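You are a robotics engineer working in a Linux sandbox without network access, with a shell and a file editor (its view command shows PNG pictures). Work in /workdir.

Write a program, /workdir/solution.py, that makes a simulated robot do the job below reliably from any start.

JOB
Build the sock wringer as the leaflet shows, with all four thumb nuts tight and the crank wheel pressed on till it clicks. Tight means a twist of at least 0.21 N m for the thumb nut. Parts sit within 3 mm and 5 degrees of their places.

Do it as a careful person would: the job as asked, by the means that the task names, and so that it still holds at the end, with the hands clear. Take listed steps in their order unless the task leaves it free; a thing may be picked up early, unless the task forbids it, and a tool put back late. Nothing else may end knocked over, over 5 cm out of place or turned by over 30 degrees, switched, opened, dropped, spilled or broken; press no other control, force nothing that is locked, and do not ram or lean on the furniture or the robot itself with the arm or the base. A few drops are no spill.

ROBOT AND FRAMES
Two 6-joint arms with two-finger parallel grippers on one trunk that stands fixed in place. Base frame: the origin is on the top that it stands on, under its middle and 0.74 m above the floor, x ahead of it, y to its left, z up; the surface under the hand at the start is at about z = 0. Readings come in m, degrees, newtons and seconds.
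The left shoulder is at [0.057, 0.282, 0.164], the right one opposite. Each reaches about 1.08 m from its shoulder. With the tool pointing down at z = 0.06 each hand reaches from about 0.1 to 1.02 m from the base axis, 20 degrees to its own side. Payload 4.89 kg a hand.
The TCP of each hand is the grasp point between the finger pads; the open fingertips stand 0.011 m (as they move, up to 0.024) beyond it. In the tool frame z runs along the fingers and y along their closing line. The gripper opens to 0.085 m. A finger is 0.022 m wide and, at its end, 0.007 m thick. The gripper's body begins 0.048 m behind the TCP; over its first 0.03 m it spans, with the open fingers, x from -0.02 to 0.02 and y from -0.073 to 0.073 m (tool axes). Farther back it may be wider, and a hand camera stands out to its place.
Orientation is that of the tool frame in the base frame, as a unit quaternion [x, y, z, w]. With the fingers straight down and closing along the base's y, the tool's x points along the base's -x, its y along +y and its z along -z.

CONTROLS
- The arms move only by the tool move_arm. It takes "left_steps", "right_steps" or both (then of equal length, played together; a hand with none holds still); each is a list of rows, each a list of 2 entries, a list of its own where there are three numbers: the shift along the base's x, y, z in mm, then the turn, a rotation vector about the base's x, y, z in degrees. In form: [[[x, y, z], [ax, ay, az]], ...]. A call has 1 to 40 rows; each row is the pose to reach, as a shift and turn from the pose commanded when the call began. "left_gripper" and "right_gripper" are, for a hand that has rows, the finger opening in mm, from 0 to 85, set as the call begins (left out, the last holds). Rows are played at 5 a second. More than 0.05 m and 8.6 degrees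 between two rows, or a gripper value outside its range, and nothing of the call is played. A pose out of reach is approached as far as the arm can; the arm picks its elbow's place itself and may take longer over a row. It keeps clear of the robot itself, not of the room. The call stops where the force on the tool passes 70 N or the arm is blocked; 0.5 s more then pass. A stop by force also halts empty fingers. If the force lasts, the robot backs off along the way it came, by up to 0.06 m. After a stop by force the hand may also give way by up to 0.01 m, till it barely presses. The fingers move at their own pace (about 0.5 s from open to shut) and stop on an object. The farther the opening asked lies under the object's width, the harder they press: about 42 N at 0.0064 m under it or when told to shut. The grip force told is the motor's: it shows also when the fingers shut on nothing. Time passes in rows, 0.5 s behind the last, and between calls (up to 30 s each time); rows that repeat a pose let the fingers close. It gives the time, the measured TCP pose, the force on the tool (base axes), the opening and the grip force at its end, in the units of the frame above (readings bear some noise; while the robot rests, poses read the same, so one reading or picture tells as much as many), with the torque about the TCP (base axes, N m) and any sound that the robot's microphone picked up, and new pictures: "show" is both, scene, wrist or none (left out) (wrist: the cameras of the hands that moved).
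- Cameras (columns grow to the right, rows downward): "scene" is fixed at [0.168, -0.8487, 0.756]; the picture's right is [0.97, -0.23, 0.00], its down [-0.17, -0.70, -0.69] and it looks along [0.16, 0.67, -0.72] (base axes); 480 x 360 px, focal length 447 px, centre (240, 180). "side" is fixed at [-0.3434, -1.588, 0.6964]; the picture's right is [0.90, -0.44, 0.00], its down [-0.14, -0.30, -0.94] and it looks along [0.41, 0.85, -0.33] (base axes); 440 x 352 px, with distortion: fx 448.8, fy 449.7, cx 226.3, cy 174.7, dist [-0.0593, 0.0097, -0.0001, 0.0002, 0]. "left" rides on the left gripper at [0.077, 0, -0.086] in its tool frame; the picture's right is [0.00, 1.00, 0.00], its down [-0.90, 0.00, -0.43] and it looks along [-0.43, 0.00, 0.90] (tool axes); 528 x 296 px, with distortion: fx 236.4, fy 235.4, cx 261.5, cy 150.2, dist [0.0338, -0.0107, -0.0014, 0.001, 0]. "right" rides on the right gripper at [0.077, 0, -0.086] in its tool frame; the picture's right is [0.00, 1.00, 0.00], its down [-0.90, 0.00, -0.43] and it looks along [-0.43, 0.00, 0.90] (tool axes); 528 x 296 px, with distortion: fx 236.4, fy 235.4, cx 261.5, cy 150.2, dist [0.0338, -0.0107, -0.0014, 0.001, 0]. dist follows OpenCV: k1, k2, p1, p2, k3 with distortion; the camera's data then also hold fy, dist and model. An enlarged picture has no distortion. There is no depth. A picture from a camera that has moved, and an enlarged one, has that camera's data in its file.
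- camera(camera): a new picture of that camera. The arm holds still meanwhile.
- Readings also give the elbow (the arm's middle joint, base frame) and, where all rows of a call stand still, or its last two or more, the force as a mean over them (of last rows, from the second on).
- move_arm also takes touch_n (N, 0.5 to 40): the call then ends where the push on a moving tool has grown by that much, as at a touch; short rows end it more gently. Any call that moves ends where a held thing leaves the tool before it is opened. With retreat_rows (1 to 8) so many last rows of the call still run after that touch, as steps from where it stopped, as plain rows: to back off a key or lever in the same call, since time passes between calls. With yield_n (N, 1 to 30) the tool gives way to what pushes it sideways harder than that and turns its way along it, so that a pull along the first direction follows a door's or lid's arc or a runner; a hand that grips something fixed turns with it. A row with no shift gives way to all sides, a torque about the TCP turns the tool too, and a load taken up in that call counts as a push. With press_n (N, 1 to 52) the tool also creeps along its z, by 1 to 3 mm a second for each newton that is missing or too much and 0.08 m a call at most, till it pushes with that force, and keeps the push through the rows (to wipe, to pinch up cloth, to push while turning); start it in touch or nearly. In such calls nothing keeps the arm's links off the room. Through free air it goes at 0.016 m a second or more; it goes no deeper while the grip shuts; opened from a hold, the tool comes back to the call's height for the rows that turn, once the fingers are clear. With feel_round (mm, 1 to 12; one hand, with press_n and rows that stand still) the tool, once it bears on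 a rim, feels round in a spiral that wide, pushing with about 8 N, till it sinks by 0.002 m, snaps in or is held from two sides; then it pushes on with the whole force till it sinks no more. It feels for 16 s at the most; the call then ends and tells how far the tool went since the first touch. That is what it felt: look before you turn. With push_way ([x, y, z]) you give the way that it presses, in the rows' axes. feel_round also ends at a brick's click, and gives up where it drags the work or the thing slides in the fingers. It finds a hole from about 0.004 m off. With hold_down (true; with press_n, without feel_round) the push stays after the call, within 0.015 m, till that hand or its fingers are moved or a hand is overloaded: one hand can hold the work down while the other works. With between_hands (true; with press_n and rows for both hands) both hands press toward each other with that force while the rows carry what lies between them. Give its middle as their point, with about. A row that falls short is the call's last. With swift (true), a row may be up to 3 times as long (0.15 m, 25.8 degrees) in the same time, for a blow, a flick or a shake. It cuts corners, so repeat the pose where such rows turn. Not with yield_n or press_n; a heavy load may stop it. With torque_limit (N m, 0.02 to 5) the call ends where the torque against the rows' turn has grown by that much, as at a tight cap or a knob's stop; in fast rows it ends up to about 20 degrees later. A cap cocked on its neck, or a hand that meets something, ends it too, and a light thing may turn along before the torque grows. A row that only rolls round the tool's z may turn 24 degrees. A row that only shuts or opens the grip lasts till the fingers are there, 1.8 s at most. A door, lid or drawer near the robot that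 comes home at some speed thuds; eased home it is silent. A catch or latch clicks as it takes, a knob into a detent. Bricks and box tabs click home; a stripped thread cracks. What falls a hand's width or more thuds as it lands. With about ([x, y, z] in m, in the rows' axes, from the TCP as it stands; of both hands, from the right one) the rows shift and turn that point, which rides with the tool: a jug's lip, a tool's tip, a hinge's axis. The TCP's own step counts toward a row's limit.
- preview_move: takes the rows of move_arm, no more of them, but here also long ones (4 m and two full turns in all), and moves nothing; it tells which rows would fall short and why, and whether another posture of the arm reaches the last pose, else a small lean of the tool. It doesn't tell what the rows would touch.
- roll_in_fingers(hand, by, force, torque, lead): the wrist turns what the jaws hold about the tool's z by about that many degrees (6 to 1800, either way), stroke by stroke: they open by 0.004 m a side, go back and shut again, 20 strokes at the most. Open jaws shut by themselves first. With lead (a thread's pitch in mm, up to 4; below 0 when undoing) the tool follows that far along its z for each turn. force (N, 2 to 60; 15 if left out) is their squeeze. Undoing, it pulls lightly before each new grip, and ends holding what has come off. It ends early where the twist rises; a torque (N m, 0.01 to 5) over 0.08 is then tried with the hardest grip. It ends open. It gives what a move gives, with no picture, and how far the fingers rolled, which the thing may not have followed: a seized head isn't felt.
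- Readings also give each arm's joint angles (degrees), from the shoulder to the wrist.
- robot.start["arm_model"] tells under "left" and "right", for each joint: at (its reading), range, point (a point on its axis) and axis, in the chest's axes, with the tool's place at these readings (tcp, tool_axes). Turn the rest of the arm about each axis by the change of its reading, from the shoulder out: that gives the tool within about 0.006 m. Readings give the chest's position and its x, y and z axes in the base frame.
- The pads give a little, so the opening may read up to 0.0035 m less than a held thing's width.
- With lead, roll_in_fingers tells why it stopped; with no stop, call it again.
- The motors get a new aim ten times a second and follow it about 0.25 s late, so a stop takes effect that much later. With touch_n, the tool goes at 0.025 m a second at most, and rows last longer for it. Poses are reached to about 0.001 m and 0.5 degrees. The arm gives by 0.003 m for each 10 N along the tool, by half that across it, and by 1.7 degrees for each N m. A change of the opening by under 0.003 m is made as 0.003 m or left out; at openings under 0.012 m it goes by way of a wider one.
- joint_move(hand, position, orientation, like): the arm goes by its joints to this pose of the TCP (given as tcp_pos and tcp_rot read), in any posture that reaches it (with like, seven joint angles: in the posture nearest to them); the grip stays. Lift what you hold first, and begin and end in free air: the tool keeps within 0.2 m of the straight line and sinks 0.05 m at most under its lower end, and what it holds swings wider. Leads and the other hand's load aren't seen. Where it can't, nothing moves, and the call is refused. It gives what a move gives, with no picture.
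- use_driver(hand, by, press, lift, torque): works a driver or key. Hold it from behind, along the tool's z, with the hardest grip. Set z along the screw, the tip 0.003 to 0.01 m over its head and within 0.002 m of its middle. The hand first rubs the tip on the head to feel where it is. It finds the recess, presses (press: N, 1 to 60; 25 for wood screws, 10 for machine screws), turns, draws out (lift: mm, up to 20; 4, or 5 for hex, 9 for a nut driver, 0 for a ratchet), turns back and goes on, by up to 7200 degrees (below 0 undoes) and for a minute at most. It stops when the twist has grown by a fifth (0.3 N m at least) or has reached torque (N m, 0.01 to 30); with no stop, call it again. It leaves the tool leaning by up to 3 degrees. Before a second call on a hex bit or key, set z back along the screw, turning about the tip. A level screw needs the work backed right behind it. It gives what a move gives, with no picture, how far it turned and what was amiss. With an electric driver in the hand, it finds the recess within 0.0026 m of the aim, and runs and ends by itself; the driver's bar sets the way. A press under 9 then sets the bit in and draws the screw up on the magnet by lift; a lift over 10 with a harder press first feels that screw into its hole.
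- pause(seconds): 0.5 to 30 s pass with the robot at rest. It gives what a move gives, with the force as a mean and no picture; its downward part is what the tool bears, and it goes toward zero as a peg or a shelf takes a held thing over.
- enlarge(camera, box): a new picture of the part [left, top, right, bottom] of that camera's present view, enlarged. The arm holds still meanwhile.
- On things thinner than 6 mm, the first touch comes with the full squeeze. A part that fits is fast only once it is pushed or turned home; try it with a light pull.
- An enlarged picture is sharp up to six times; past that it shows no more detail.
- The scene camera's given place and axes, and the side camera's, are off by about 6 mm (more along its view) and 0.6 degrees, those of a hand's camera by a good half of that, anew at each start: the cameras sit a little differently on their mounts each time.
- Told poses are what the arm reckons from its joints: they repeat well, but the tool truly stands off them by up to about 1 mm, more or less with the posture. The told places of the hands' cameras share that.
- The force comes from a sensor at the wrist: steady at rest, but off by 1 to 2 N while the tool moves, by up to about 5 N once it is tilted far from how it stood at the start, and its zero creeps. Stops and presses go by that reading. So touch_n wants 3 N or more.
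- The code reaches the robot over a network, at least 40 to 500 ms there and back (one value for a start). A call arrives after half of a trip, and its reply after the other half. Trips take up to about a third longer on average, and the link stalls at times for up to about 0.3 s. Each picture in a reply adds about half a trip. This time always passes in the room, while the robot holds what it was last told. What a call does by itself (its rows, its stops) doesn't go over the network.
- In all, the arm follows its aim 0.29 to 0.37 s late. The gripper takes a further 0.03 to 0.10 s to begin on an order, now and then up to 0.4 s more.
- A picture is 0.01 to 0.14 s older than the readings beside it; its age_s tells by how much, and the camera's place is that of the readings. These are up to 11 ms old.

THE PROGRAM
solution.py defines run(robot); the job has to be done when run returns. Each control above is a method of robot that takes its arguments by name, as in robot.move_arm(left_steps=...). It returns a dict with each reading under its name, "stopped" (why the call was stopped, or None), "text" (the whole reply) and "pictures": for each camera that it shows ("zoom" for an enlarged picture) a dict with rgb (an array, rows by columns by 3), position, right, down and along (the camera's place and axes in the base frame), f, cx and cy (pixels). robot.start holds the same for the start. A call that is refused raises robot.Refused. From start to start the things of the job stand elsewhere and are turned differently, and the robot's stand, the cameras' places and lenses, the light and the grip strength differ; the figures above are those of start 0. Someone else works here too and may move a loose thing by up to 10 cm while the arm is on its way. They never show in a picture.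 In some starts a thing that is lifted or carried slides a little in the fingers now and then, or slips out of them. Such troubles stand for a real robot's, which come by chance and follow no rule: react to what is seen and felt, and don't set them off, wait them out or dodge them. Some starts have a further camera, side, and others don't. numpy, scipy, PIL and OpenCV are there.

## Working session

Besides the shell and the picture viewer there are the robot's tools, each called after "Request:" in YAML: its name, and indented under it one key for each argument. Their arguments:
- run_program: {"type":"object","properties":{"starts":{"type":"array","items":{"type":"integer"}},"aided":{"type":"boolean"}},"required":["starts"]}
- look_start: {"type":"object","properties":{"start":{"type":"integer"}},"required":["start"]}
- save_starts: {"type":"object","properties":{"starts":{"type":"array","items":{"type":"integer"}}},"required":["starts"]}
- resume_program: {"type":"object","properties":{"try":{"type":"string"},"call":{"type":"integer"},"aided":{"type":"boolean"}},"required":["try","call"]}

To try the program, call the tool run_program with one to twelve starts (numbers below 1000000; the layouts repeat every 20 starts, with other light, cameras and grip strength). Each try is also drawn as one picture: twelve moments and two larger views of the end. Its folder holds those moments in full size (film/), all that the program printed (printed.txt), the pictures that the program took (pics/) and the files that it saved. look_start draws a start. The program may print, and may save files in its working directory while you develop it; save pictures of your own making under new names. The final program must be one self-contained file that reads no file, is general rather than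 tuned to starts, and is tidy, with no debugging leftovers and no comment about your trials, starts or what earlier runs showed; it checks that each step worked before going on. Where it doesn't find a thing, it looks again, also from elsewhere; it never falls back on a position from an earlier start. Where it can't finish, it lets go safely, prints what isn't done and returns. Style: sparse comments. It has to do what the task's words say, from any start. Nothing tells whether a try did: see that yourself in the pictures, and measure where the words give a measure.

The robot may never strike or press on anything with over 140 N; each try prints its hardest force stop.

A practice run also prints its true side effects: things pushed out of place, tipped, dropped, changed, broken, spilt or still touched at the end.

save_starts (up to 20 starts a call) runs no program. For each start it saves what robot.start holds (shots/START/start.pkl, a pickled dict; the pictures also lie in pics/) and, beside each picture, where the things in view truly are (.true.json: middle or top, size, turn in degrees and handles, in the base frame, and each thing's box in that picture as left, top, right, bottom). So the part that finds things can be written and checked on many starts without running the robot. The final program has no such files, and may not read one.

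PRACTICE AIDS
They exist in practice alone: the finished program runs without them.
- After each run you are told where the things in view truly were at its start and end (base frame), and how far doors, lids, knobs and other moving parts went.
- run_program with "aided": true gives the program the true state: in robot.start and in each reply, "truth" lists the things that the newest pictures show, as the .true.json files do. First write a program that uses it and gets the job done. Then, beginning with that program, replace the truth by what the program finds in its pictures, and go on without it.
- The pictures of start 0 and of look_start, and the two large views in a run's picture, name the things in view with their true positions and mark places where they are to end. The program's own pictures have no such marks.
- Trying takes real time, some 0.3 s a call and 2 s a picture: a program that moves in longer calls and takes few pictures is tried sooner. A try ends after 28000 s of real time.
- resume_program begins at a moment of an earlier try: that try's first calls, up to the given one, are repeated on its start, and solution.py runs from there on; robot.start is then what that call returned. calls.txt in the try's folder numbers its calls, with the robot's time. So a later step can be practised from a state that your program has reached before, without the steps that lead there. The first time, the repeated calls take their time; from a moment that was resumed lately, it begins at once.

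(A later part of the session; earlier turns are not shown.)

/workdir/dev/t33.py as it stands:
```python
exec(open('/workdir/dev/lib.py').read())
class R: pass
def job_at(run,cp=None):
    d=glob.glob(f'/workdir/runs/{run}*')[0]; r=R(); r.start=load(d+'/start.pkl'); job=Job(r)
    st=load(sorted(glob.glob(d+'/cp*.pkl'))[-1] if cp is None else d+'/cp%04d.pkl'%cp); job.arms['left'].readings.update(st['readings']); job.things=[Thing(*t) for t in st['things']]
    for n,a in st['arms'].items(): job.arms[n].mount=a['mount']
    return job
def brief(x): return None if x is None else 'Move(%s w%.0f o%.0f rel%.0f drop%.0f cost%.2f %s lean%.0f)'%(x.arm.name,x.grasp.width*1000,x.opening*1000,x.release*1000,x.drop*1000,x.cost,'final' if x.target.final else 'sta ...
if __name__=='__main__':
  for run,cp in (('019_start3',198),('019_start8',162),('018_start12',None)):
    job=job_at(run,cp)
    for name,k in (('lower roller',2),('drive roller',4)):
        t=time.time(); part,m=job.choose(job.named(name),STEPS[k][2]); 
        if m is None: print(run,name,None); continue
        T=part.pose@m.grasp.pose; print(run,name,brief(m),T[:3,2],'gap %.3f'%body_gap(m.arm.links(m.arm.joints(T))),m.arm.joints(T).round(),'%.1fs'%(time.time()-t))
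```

```bash
cd /workdir && cat dev/hooks.py dev/config.py dev/build.py dev/lib.py dev/sub.py dev/lg.sh; ls data | head -50; ls runs | tail -12
```

```text
# ---- development hooks (not part of the final program)
import pickle, time, sys, os, traceback, warnings
warnings.filterwarnings("ignore",message="Gimbal")
np.set_printoptions(precision=4,suppress=True,linewidth=200)
_LOG=open('log.txt','a'); _S=dict(calls=0,t=0.0,views=0,job=None,depth=0)
def log(*a):
    _LOG.write('%4d %6.1f '%(_S['calls'],_S['t'])+'  '*_S['depth']+' '.join(str(x) for x in a)+'\n'); _LOG.flush()
def show(T): return '%s ypr%s'%(np.round(T[:3,3]*1000,1),np.round(Rotation.from_matrix(T[:3,:3]).as_euler('ZYX',degrees=True),1))
def diff(A,B,axes=None):
    R=np.eye(3) if axes is None else axes[:3,:3]
    return 'd%s r%s'%(np.round((A[:3,3]-B[:3,3])@R*1000,2),np.round(np.degrees(rotvec(A@inv(B)))@R,2))
_SN={id(s):n for n,s in SHAPES.items()}
class _Robot:
    def __init__(s,r): s.r=r; s.start=r.start; s.Refused=r.Refused
    def __getattr__(s,n):
        f=getattr(s.r,n)
        def g(**k):
            try: r=f(**k)
            except s.r.Refused as e: log('REFUSED',n,e); raise
            _S['calls']+=1; _S['t']=r.get('time_s',_S['t'])
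            if n=='preview_move':
                if 'short' in r['text']: log('preview',r['text'][:300])
            elif n not in('enlarge','camera') and not (n=='pause' and k['seconds']==0.5 and not r['stopped'] and 'sound' not in r['text']):
                h=k.get('hand') or ('left' if 'left_steps' in k else 'right')
                opts={a:(b if not isinstance(b,float) else round(b,2)) for a,b in k.items() if 'steps' not in a}
                if n!='move_arm' or r['stopped'] or 'out of reach' in r['text'] or set(opts)-{h+'_gripper'} or opts and opts[h+'_gripper']<r[h+'_opening']*1000-1:
                    log('>',n,h,len(k.get(h+'_steps',[])),opts,'p',np.round(np.array(r[h+'_tcp_pos'])*1000,1),'F',r[h+'_wrist_force'],'M',r[h+'_wrist_torque'],'o',r[h+'_opening'],r[h+'_grasp_force'],'|',(r['stopped'] or '').replace('the force on the tool changed by as much as was asked','TOUCH').replace('; the commanded pose now lies on the row\'s line, as far along as the tool got','').replace('; the commanded pose is now the measured one',' (M)').replace('stopped in ','').replace(' hand)',')'))
                if _S['job'] and any(a.engaged for a in _S['job'].arms.values()):
                    o='left' if h=='right' else 'right'; log('   other p',np.round(np.array(r[o+'_tcp_pos'])*1000,1),'F',r[o+'_wrist_force'],'M',r[o+'_wrist_torque'],r[o+'_grasp_force'])
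                extra=[l for l in r['text'].split('\n') if not any(l.startswith(p) for p in ('time_s','left_','right_','chest','stopped','stops so far','truth','left joints','right joints'))]
                if extra: log('  text:',' / '.join(extra)[:500])
            return r
        return g
def _brief(x):
    if isinstance(x,Thing): return x.name+show(x.pose)
    if isinstance(x,Arm): return x.name
    if isinstance(x,Move): return 'Move(%s w%.0f o%.0f rel%.0f drop%.0f cost%.2f %s lean%.0f at %s)'%(x.arm.name,x.grasp.width*1000,x.opening*1000,x.release*1000,x.drop*1000,x.cost,'final' if x.target.final else 'stage',tilt(x.target.pose@x.grasp.pose),show(x.target.pose))
    if isinstance(x,Fit): return 'Fit(%.2f/%.2f n%d %s)'%(x.support,x.colour,x.count,show(x.pose))
    if isinstance(x,np.ndarray) and x.shape==(4,4): return show(x)
    if isinstance(x,(tuple,list)): return '['+', '.join(_brief(y) for y in x)+']' if x and isinstance(x[0],(Thing,Fit,str)) else '..'
    if isinstance(x,(str,float,int,bool,np.bool_)) or x is None: return str(x)
    return '.'
def _trace(cls,name,enter=True):
    f=getattr(cls,name)
    def g(self,*a,**k):
        if enter: log(name,*map(_brief,a)); _S['depth']+=1
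        t=time.process_time()
        try: r=f(self,*a,**k)
        except Failure as e: log('!!',name,type(e).__name__,e); raise
        finally:
            if enter: _S['depth']-=1
        if not enter or r is not None: log(name,'->',_brief(r),'%.1fs'%(time.process_time()-t))
        return r
    setattr(cls,name,g)
if QUICK and int(os.getcwd().split('start')[-1]) not in FULL:
    def _screw(self,move):
        arm,target=move.arm,move.target
        arm.probe((self.left_to_go(arm,target)-0.002)*target.way,4,1.5*MM); arm.press(target.way,5,feel_round=3)
        left=self.left_to_go(arm,target); log('nut left %.1f'%(left*1000))
        if not 3.5*MM<left<7.5*MM: return False
        target.seat=moved(target.seat,0.0045*EZ); target.pose=moved(target.pose,0.0045*EZ); return True
    Job.screw=_screw
for _n in TRACE_IN:
    if hasattr(Job,_n): _trace(Job,_n)
for _n in TRACE_OUT:
    if hasattr(Job,_n): _trace(Job,_n,False)
_travel=Bench.travel
def _t(self,arm,T,*a,**k):
    try: return _travel(self,arm,T,*a,**k)
    except Failure as e: log('!! travel',arm.name,show(T),e); raise
Bench.travel=_t
def _state(job):
    return dict(things=[(t.name,t.pose,t.seat) for t in job.things],arms={n:dict(mount=a.mount,aim=a.aim,hold=a.hold,held=job.things.index(a.held) if a.held in job.things else None) for n,a in job.arms.items()},
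                readings={k:v for k,v in job.arms['left'].readings.items() if k not in('pictures','truth')},calls=_S['calls'])
_look=Arm.look
def _l(self,points,density):
    v=_look(self,points,density); _S['views']+=1; v.index=_S['views']; os.makedirs('v',exist_ok=True)
    pickle.dump(dict(png=cv2.imencode('.png',v.rgb)[1],f=v.f,centre=v.centre,told=v.pose@inv(self.mount),arm=self.name,tool=self.pose,opening=self.opening,state=_state(_S['job']),why=sys._getframe(1).f_code.co_name),open('v/%03d.pkl'%v.index,'wb'))
    return v
Arm.look=_l
_fit=fit
def fit(shape,start,views,*a,**k):
    r=_fit(shape,start,views,*a,**k); who=sys._getframe(1).f_code.co_name
    if who not in ('refine','find_pads','<genexpr>','settled','<listcomp>') and not (who=='check_hold' and 'prior' in k):
        tool=inv(inv(views[-1].covers[0][1])) if 'hold' in who else None
        log('fit',who,_SN.get(id(shape),'stack'),[v.index for v in views],'sup %.2f n%d'%(r.support,r.count),diff(r.pose,start,tool))
    return r
_ch=Job.check_hold
def _c(self,arm):
    T=arm.held.pose; _ch(self,arm); log('hold',diff(arm.held.pose,T,arm.pose))
Job.check_hold=_c
_refine=refine
def refine(kind,T,views,others,*a,**k):
    r=_refine(kind,T,views,others,*a,**k); who=sys._getframe(1).f_code.co_name
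    if who not in ('detect','locate','<genexpr>','<listcomp>') and not (who=='update' and r.support>0.6): log('refine',who,_SN[id(kind.shape)],[v.index for v in views],_brief(r),diff(r.pose,T))
    return r
_detect=detect
def detect(name,views,*a,**k):
    t=time.process_time(); r=_detect(name,views,*a,**k); log('detect',name,[v.index for v in views],'%.1fs'%(time.process_time()-t),_brief(r)); return r
_find_pads=find_pads
def find_pads(view,tool):
    f=_find_pads(view,tool); log('pads',diff(inv(view.pose)@tool@inv(f.pose)@view.pose,np.eye(4)),round(f.support,2)); return f
_init=Job.__init__
def _i(self,robot):
    if RESUME:
        st=pickle.load(open(RESUME,'rb')); first=pickle.load(open(os.path.dirname(RESUME)+'/start.pkl','rb')); now=robot.start
        robot.start=first; _init(self,robot); rd=self.arms['left'].readings; rd.update(st['readings']); rd.update({k:v for k,v in now.items() if k in st['readings']})
        self.things=[Thing(*t) for t in st['things']]; _S['calls']=st['calls']
        for n,a in st['arms'].items():
            A=self.arms[n]; A.mount=a['mount']; A.aim=a.get('aim',A.pose); A.hold=a['hold']; A.held=None if a['held'] is None else self.things[a['held']]
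        self.survey=lambda:None; pickle.dump(first,open('start.pkl','wb'))
    else:
        _init(self,robot); pickle.dump(robot.start,open('start.pkl','wb'))
    _S['job']=self
Job.__init__=_i
def checkpoint():
    if _S.get('saved')!=_S['calls']:
        _S['saved']=_S['calls']; pickle.dump(_state(_S['job']),open('cp%04d.pkl'%_S['calls'],'wb')); log('== checkpoint',_S['calls'])
def _cp(name):
    f=getattr(Job,name)
    def g(self,*a,**k):
        if not any(x.held for x in self.arms.values()): checkpoint()
        return f(self,*a,**k)
    setattr(Job,name,g)
for _n in CHECKPOINTS:
    if hasattr(Job,_n): _cp(_n)
_run=run
def run(robot):
    t=time.time()
    try: _run(_Robot(robot))
    except SystemExit: log('exit')
    except Exception as e:
        log(traceback.format_exc()); print('CRASH',repr(e),traceback.format_exc().split('\n')[-4].strip())
    if _S['job']: checkpoint()
    print('calls',_S['calls'],'sim %.0f real %.0f cpu %.0f'%(_S['t'],time.time()-t,time.process_time()))
_rec=Job.recover
def _r(self):
    e=str(sys.exc_info()[1]); _S.setdefault('errs',[]).append(e); print('%.0f s: %s'%(_S['t'],e))
    if len(_S['errs'])>=MAXREP and len(set(_S['errs'][-MAXREP:]))==1 and 'slipped' not in e or len(_S['errs'])>MAXERR:
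        print('ABORT'); self.free_hands(); raise SystemExit
    _rec(self)
Job.recover=_r
_locate=locate
def locate(kind,views,box,others):
    t=time.process_time(); r=_locate(kind,views,box,others); log('locate',_SN[id(kind.shape)],[v.index for v in views],'%.1fs'%(time.process_time()-t),_brief(r)); return r
def facing(arm, R, point, height):
    camera = R @ arm.camera
    along = camera[:3, 2]
    return moved(R, point - along * (point[2] - height) / along[2] - camera[:3, 3])
_fin=Job.finish
def _f(self):
    _fin(self)
    if not FINAL_LOOK or not self.named('base'): return
    with suppress(Failure):
        for t in self.named('crank'):
            if t.seat is not None:
                arm=self.arms['right']; out=t.pose[:3,2]
                for yaw in (90,-90):
                    R=turn(EZ,heading(out)+yaw)@DOWN
                    T=facing(arm,R,t.pose[:3,3]-0.02*out,0.3)
                    with suppress(Blocked):
                        self.travel(arm,T,0.085); v=arm.look(self.base.corners(0.03),3.5); self.sight_base([v])
                        for u in self.things:
                            if u.name in('crank','drive roller','lower roller','nut','tray') and u.seat is not None:
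                                f=_refine(KINDS[u.name],u.pose,[v],self.others(u),thorough=True); log('END',u.name,'%.2f'%f.support,diff(f.pose,u.pose,self.base.pose))
                        break
        _fin(self)
Job.finish=_f
TRACE_IN=['advance','approach','take','put','screw','search','slip_on','press_crank','recover','put_back','verify','examine','hunt']
TRACE_OUT=['choose','inspect','crank_effort']
CHECKPOINTS=['advance','press_crank','finish']
FINAL_LOOK=True
MAXREP,MAXERR=4,14
FULL=[42]
"""build.py [final] | [resume=path] [extra=file]"""
import glob,sys
args=dict((a.split('=')+[1])[:2] for a in sys.argv[1:])
text='\n'.join(open(f).read() for f in sorted(glob.glob('/workdir/src/*.py')))
if 'final' not in args:
    if 'extra' in args: text+='\n'+open(args['extra']).read()
    text+='\nRESUME=%r\nQUICK=%r\n'%(args.get('resume'),'quick' in args)+open('/workdir/dev/config.py').read()+open('/workdir/dev/hooks.py').read()
compile(text,'solution.py','exec')
open('/workdir/solution.py','w').write(text)
print(len(text.split('\n')),'lines')
import glob,pickle,os,sys,time
os.environ.setdefault('OMP_NUM_THREADS','1');os.environ.setdefault('OPENBLAS_NUM_THREADS','1')
for _f in sorted(glob.glob('/workdir/src/*.py')): exec(compile(open(_f).read(),_f,'exec'))
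from PIL import Image
np.set_printoptions(precision=4,suppress=True,linewidth=160)
def load(f): return pickle.load(open(f,'rb'))
def draw(view,items,scale=2,others=(),crop=None,gamma=0.8):
    im=cv2.resize(view.rgb,None,fx=scale,fy=scale,interpolation=cv2.INTER_CUBIC)
    im=(255*(im/255.)**gamma).astype('u1')
    for it in items:
        shape,T=it[:2]; col=it[2] if len(it)>2 else (0,255,255)
        _,px,n,w=view.outline(shape,T,[o for o in others if o[1] is not T])
        for p,nn in zip(px,n):
            q=(p+0.5)*scale-0.5; t=np.array([nn[1],-nn[0]])*1.5
            cv2.line(im,tuple(((q-t)*16).astype(int)),tuple(((q+t)*16).astype(int)),col,1,cv2.LINE_AA,4)
    return im
def sheet(ims,out,cols=2,labels=None):
    w=max(i.shape[1] for i in ims);h=max(i.shape[0] for i in ims)
    W=np.zeros((h*((len(ims)+cols-1)//cols),w*cols,3),'u1')
    for k,im in enumerate(ims):
        im=np.ascontiguousarray(im)
        if labels: cv2.putText(im,str(labels[k]),(3,14),0,0.5,(255,255,0),1,cv2.LINE_AA)
        W[(k//cols)*h:(k//cols)*h+im.shape[0],(k%cols)*w:(k%cols)*w+im.shape[1]]=im
    Image.fromarray(W).save(out)
def show(T): return '%s ypr%s'%(np.round(T[:3,3]*1000,2),np.round(Rotation.from_matrix(T[:3,:3]).as_euler('ZYX',degrees=True),2))

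def survey_views(s):
    S=load(f'/workdir/data/survey{s}.pkl')['views']; out=[]
    for i in range(0,24,6):
        r=S[i]['reading']; h=S[i]['hand']; T=pose(Rotation.from_quat(r[h+'_tcp_rot']).as_matrix(),r[h+'_tcp_pos'])
        out.append(View(S[i:i+6],np.eye(4),[(hand_shape(85,True),T)]))
    return out,S[0]['truth']
NAMES={'wringer base':'base','bearing block':'block','rubber spring':'spring','keeper plate':'plate','lower roller':'lower roller','drive roller':'drive roller','top bridge':'bridge','drip tray':'tray','thumb nut':'nut','crank wheel':'crank','roller board':'roller board'}
def rview(run,i,mount=None):
    """(view, record) of a recorded look"""
    d=load(glob.glob(f'/workdir/runs/{run}*/v/{i:03d}.pkl')[0]); v=View.__new__(View)
    v.rgb=cv2.imdecode(d['png'],1); v.f=d['f']; v.centre=d['centre']; v.told=d['told']; v.blurs={}; v.index=i
    st=load(glob.glob(f'/workdir/runs/{run}*/start.pkl')[0]); a=d['arm']
    d['tool']=v.told@inv(inv(pose(Rotation.from_quat(st[a+'_tcp_rot']).as_matrix(),st[a+'_tcp_pos']))@camera_pose(st['pictures'][a]))
    v.pose=v.told@(d['state']['arms'][d['arm']]['mount'] if mount is None else mount); v.mount=sys.intern(d['arm']); v.covers=[(hand_shape(round(d['opening']/MM),True),d['tool'])]
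    return v,d
def rothers(d): return [(SHAPES[n],T) for n,T,_ in d['state']['things']]
class _R: pass
def job_of(run,st):
    d=glob.glob(f'/workdir/runs/{run}*')[0]; r=_R(); r.start=load(d+'/start.pkl'); job=Job(r)
    if isinstance(st,str): st=load(d+f'/v/{int(st):03d}.pkl')['state']
    elif not isinstance(st,dict): st=load(sorted(glob.glob(d+'/cp*.pkl'))[-1] if st is None else d+'/cp%04d.pkl'%st)
    job.arms['left'].readings.update(st['readings']); job.things=[Thing(*t) for t in st['things']]
    for n,a in st['arms'].items():
        A=job.arms[n]; A.mount=a['mount']; A.aim=A.pose; A.hold=a['hold']; A.held=None if a['held'] is None else job.things[a['held']]
    return job
def brief(x): return None if x is None else 'Move(%s w%.0f o%.0f rel%.0f drop%.0f cost%.2f %s lean%.0f)'%(x.arm.name,x.grasp.width*1000,x.opening*1000,x.release*1000,x.drop*1000,x.cost,'final' if x.target.final else 'stage',tilt(x.target.pose@x.grasp.pose))
def ypr(p,a): return pose(Rotation.from_euler('ZYX',a,degrees=True).as_matrix(),np.array(p)*MM)
def sub(p,*pairs):
    s=open(p).read()
    for a,b in pairs:
        assert s.count(a)==1,(p,a,s.count(a)); s=s.replace(a,b)
    open(p,'w').write(s)
#!/bin/bash
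# lg.sh RUN [pattern] : the log without tracebacks
grep -v 'text: stops so far\|^ *File\|^    [a-z~^ ]*[~^]\|^    [a-z]\|^$' /workdir/runs/$1*/log.txt | sed 's/ypr//g; s/  */ /g; s/\[ /[/g; s/ \]/]/g' | cut -c1-${W:-220}
mount0.pkl
mount0b.pkl
prev.pkl
scene0.pkl
scene1.pkl
scene10.pkl
scene11.pkl
scene12.pkl
scene13.pkl
scene14.pkl
scene15.pkl
scene16.pkl
scene17.pkl
scene18.pkl
scene19.pkl
scene2.pkl
scene3.pkl
scene4.pkl
scene5.pkl
scene6.pkl
scene7.pkl
scene8.pkl
scene9.pkl
scene_021_start1.pkl
scene_021_start13.pkl
scene_021_start3.pkl
scene_021_start8.pkl
scene_029_start22.pkl
scene_029_start31.pkl
scene_029_start35.pkl
scene_029_start38.pkl
survey0.pkl
survey1.pkl
survey10.pkl
survey11.pkl
survey12.pkl
survey13.pkl
survey14.pkl
survey15.pkl
survey16.pkl
survey17.pkl
survey18.pkl
survey19.pkl
survey2.pkl
survey3.pkl
survey4.pkl
survey5.pkl
survey6.pkl
survey7.pkl
survey8.pkl
029_start22
029_start31
029_start35
029_start38
030_start41
030_start42
030_start44
030_start46
030_start49
030_start53
030_start55
030_start57
```

```bash
cd /workdir && cat dev/t41.py dev/t53.py dev/t54.py dev/t46.py
```

```text
"""kinematic dry run of the whole job on the surveyed scenes"""
exec(open('/workdir/dev/t33.py').read().split("if __name__")[0])
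def dry(job,verbose=True):
    out=[]
    while job.undone()[0][1]:
        title,name,places=job.undone()[0]; seq=[]
        for n in range(8):
            t=time.time(); goals=job.goals(name,places); parts=[t for t in job.named(name) if t.loose]
            if not parts: seq.append('NONE'); break
            part,m=job.choose(parts,goals)
            if m is None:
                seq.append('FAIL'+str([show(p.pose) for p in parts])); part=parts[0]; part.seat=goals[0].seat; part.pose=goals[0].pose; break
            T=part.pose@m.grasp.pose
            if not m.target.final or m.cost>3: seq.append('%s w%.0f %.0f>%.0f c%.1f %s t%.0f>%.0f %.0fs'%(m.arm.name[0],m.grasp.width*1000,tilt(T),tilt(m.target.pose@m.grasp.pose),m.cost,'F' if m.target.final else 'S',angle(part.pose[:3,2],EZ),angle(m.target.pose[:3,2],EZ),time.time()-t))
            part.pose,part.seat=levelled(name,m.target.pose),m.target.seat; part.setbacks.append('moved')
            if m.target.final: break
        else:
            seq.append('LOOP'); part.seat=goals[0].seat; part.pose=goals[0].pose
        if seq: out.append(name+': '+' | '.join(seq))
        if 'NONE' in seq: break
    return out
if __name__=='__main__':
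  for s in map(int,sys.argv[1:]):
    job=job_at('029_start31',48); job.things=[Thing(n,T) for n,T in load(f'/workdir/data/scene{s}.pkl')]
    t=time.time(); o=dry(job); print(s,'%.0fs'%(time.time()-t),'missing',job.missing()); print('\n'.join('    '+l for l in o),flush=True)
exec(open('/workdir/dev/lib.py').read())
for run,st,name,T in (('030_start44',489,'left',None),('030_start55','40','right',ypr((268.4,311.1,146.3),(-86.9,-9.6,179.6)))):
    job=job_of(run,st); arm=job.arms[name]; goal=PARKS[0] if T is None else arm.joints(T); ob=Obstacles(job.things)
    a=arm.joints(arm.pose); print(run,'start',a.round(),'goal',goal.round(),'other',arm.other.angles.round()); other=arm.other.links(arm.other.angles)
    for t in np.linspace(0,1,9):
        q=a+t*(goal-a); L=arm.links(q); print('  %.2f body %.3f arm %.3f links %s hand %.3f'%(t,body_gap(L),gaps(L[2:],other).min(),ob.clear_of(L),ob.gap(hand_shape(30),arm.tool(q))),[round(gaps(L[2:],arm.other.links(p)).min(),3) for p in PARKS])
exec(open('/workdir/dev/lib.py').read())
job=job_of('030_start55',None); print(job.arms['left'].shoulder,job.missing())
for t in job.things:
    if t.loose and t.pose[1,3]>0: print(t.name,show(t.pose))
st=load('runs/030_start55/start.pkl')['pictures']
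a=cv2.resize(np.asarray(st['scene']['rgb'])[60:300,200:480],None,fx=2,fy=2)
sheet([a,cv2.resize(draw(rview('030_start55',7)[0],job.others(),1,job.others()),None,fx=.7,fy=.7,interpolation=cv2.INTER_AREA)],'pics/a.png',1)
part=[t for t in job.named('spring') if t.loose][0]; P=Planner(job.arms.values(),part,job.things,[]); C=collections.Counter()
for g in grasps('spring'):
    T=part.pose@g.pose
    if tilt(T)>=62: continue
    for arm in job.arms.values():
        q=arm.joints(T)
        why='ik' if q is None else 'body' if body_gap(arm.links(q))<-0.028 else 'reach' if P.reach(arm,T)==np.inf else 'hover' if P.reach(arm,T@shift(z=-HOVER))==np.inf else 'lift' if P.reach(arm,moved(T,LIFT*EZ))==np.inf else 'hand' if P.picking(arm,T,g,LIFT)[0]==np.inf else 'ok'
        C[arm.name,why]+=1
print(C)
"""the survey's detection on recorded views, with the fallback"""
exec(open('/workdir/dev/lib.py').read())
_locate=locate
def locate(kind,views,box,others):
    t=time.time(); r=_locate(kind,views,box,others); print('   locate',[n for n,k in KINDS.items() if k is kind],[v.index for v in views],'%.2f/%.2f'%(r.support,r.colour),show(r.pose),'%.1fs'%(time.time()-t)); return r
for run in sys.argv[1:]:
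    V=[rview(run,i)[0] for i in (3,4,5,6,7)]; B=Bench.__new__(Bench); B.things=[]; t0=time.time()
    B.find(['leaflet'],V[:1],FAR_SIDE); B.find(B.missing(),V[1:]); print(run,'missing',B.missing(),'%.0fs'%(time.time()-t0))
    keep=list(B.things)
    for pair in (V[1:3],V[3:]): B.find_anyhow(pair,TABLE_TOP)
    print('  then missing',B.missing())
    pickle.dump([(t.name,t.pose) for t in B.things],open(f'data/scene_{run}.pkl','wb'))
    sheet([cv2.resize(draw(v,B.others(),1,B.others()),None,fx=.5,fy=.5,interpolation=cv2.INTER_AREA) for v in V[1:]],f'pics/d{run}.png',2)
    B.things=keep
    for v in V[1:]: B.find_anyhow([v],TABLE_TOP)
    print('  single views: missing',B.missing(),flush=True)
```

```bash
cd /workdir && python3 dev/t53.py; W=170 dev/lg.sh 030_start44 | grep -n 'travel\|no clear' | head -8; W=170 dev/lg.sh 030_start55 | grep -n 'travel\|no clear' | head -8; cat dev/t33.py | head -20
```

```text
030_start44 start [53. 47. 60. 65. 74. 17.] goal [-40. -10.  95.  85.  90.   0.] other [ -5. -10.  95.  84.  90.  -1.]
  0.00 body 0.106 arm 0.046 links True hand 0.020 [np.float64(0.024), np.float64(0.046), np.float64(0.043), np.float64(0.133)]
  0.12 body 0.150 arm 0.068 links True hand 0.003 [np.float64(0.167), np.float64(0.067), np.float64(0.175), np.float64(0.253)]
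  0.25 body 0.175 arm 0.179 links True hand 0.020 [np.float64(0.306), np.float64(0.178), np.float64(0.318), np.float64(0.38)]
  0.38 body 0.176 arm 0.273 links True hand 0.020 [np.float64(0.367), np.float64(0.272), np.float64(0.412), np.float64(0.462)]
  0.50 body 0.173 arm 0.377 links True hand 0.020 [np.float64(0.399), np.float64(0.376), np.float64(0.447), np.float64(0.495)]
  0.62 body 0.178 arm 0.430 links True hand 0.020 [np.float64(0.419), np.float64(0.43), np.float64(0.47), np.float64(0.515)]
  0.75 body 0.186 arm 0.436 links True hand 0.020 [np.float64(0.425), np.float64(0.436), np.float64(0.479), np.float64(0.52)]
  0.88 body 0.201 arm 0.434 links True hand 0.020 [np.float64(0.417), np.float64(0.435), np.float64(0.474), np.float64(0.512)]
  1.00 body 0.221 arm 0.412 links True hand 0.020 [np.float64(0.397), np.float64(0.412), np.float64(0.456), np.float64(0.491)]
030_start55 start [ 58.  41.  59. 100.  90. -35.] goal [ 65.  45.  54.  91.  94. -27.] other [-40. -10.  95.  85.  90.   0.]
  0.00 body 0.083 arm 0.062 links True hand 0.020 [np.float64(0.061), np.float64(-0.003), np.float64(0.043), np.float64(0.089)]
  0.12 body 0.079 arm 0.052 links True hand 0.020 [np.float64(0.051), np.float64(0.006), np.float64(0.033), np.float64(0.078)]
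  0.25 body 0.074 arm 0.041 links True hand 0.020 [np.float64(0.041), np.float64(0.016), np.float64(0.023), np.float64(0.067)]
  0.38 body 0.069 arm 0.031 links True hand 0.020 [np.float64(0.03), np.float64(0.027), np.float64(0.014), np.float64(0.056)]
  0.50 body 0.064 arm 0.021 links True hand 0.020 [np.float64(0.02), np.float64(0.038), np.float64(0.005), np.float64(0.045)]
  0.62 body 0.059 arm 0.011 links True hand 0.020 [np.float64(0.01), np.float64(0.05), np.float64(-0.004), np.float64(0.034)]
  0.75 body 0.054 arm 0.001 links True hand 0.020 [np.float64(0.0), np.float64(0.062), np.float64(-0.013), np.float64(0.023)]
  0.88 body 0.049 arm -0.009 links True hand 0.020 [np.float64(-0.009), np.float64(0.07), np.float64(-0.02), np.float64(0.012)]
  1.00 body 0.044 arm -0.018 links True hand 0.020 [np.float64(-0.019), np.float64(0.06), np.float64(-0.027), np.float64(0.001)]
288: 489 737.9 !! travel left [465.4 585.5 374.7] [-140. 0. -180.] no clear way was found
289: 489 737.9 !! approach Blocked no clear way was found
290: 489 737.9 !! advance Blocked no clear way was found
292: 489 737.9 !! travel left [465.4 585.5 374.7] [-140. 0. -180.] no clear way was found
293: 489 737.9 !! travel left [407.3 -34.3 349.2] [180. -12. 180.] no clear way was found
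295: 489 737.9 !! travel left [465.4 585.5 374.7] [-140. 0. -180.] no clear way was found
296: 489 737.9 !! travel left [465.4 585.5 374.7] [-140. 0. -180.] no clear way was found
297: 489 737.9 !! travel left [465.4 585.5 374.7] [-140. 0. -180.] no clear way was found
128: 239 323.4 preview left hand would fall short: row 4 (row 4: the arm would meet the robot's body; short by 0.005 m and 0.0 degrees; no clear posture reaches the last pose
133: 245 332.0 preview left hand would fall short: row 4 (row 4: the arm would meet the robot's body; short by 0.004 m and 0.0 degrees; no clear posture reaches the last pose
139: 250 343.4 !! travel right [268.4 311.1 146.3] [-86.9 -9.6 179.6] no clear way was found
140: 250 343.4 !! approach Blocked no clear way was found
141: 250 343.4 !! advance Blocked no clear way was found
154: 288 380.9 !! travel right [268.2 310.9 147.] [-86.8 -9.5 179.4] no clear way was found
155: 288 380.9 !! approach Blocked no clear way was found
156: 288 380.9 !! advance Blocked no clear way was found
exec(open('/workdir/dev/lib.py').read())
class R: pass
def job_at(run,cp=None):
    d=glob.glob(f'/workdir/runs/{run}*')[0]; r=R(); r.start=load(d+'/start.pkl'); job=Job(r)
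    st=load(sorted(glob.glob(d+'/cp*.pkl'))[-1] if cp is None else d+'/cp%04d.pkl'%cp); job.arms['left'].readings.update(st['readings']); job.things=[Thing(*t) for t in st['things']]
    for n,a in st['arms'].items(): job.arms[n].mount=a['mount']
    return job
def brief(x): return None if x is None else 'Move(%s w%.0f o%.0f rel%.0f drop%.0f cost%.2f %s lean%.0f)'%(x.arm.name,x.grasp.width*1000,x.opening*1000,x.release*1000,x.drop*1000,x.cost,'final' if x.target.final else 'stage',tilt(x.target.pose@x.grasp.pose))
if __name__=='__main__':
  for run,cp in (('019_start3',198),('019_start8',162),('018_start12',None)):
    job=job_at(run,cp)
    for name,k in (('lower roller',2),('drive roller',4)):
        t=time.time(); part,m=job.choose(job.named(name),STEPS[k][2]); 
        if m is None: print(run,name,None); continue
        T=part.pose@m.grasp.pose; print(run,name,brief(m),T[:3,2],'gap %.3f'%body_gap(m.arm.links(m.arm.joints(T))),m.arm.joints(T).round(),'%.1fs'%(time.time()-t))
```

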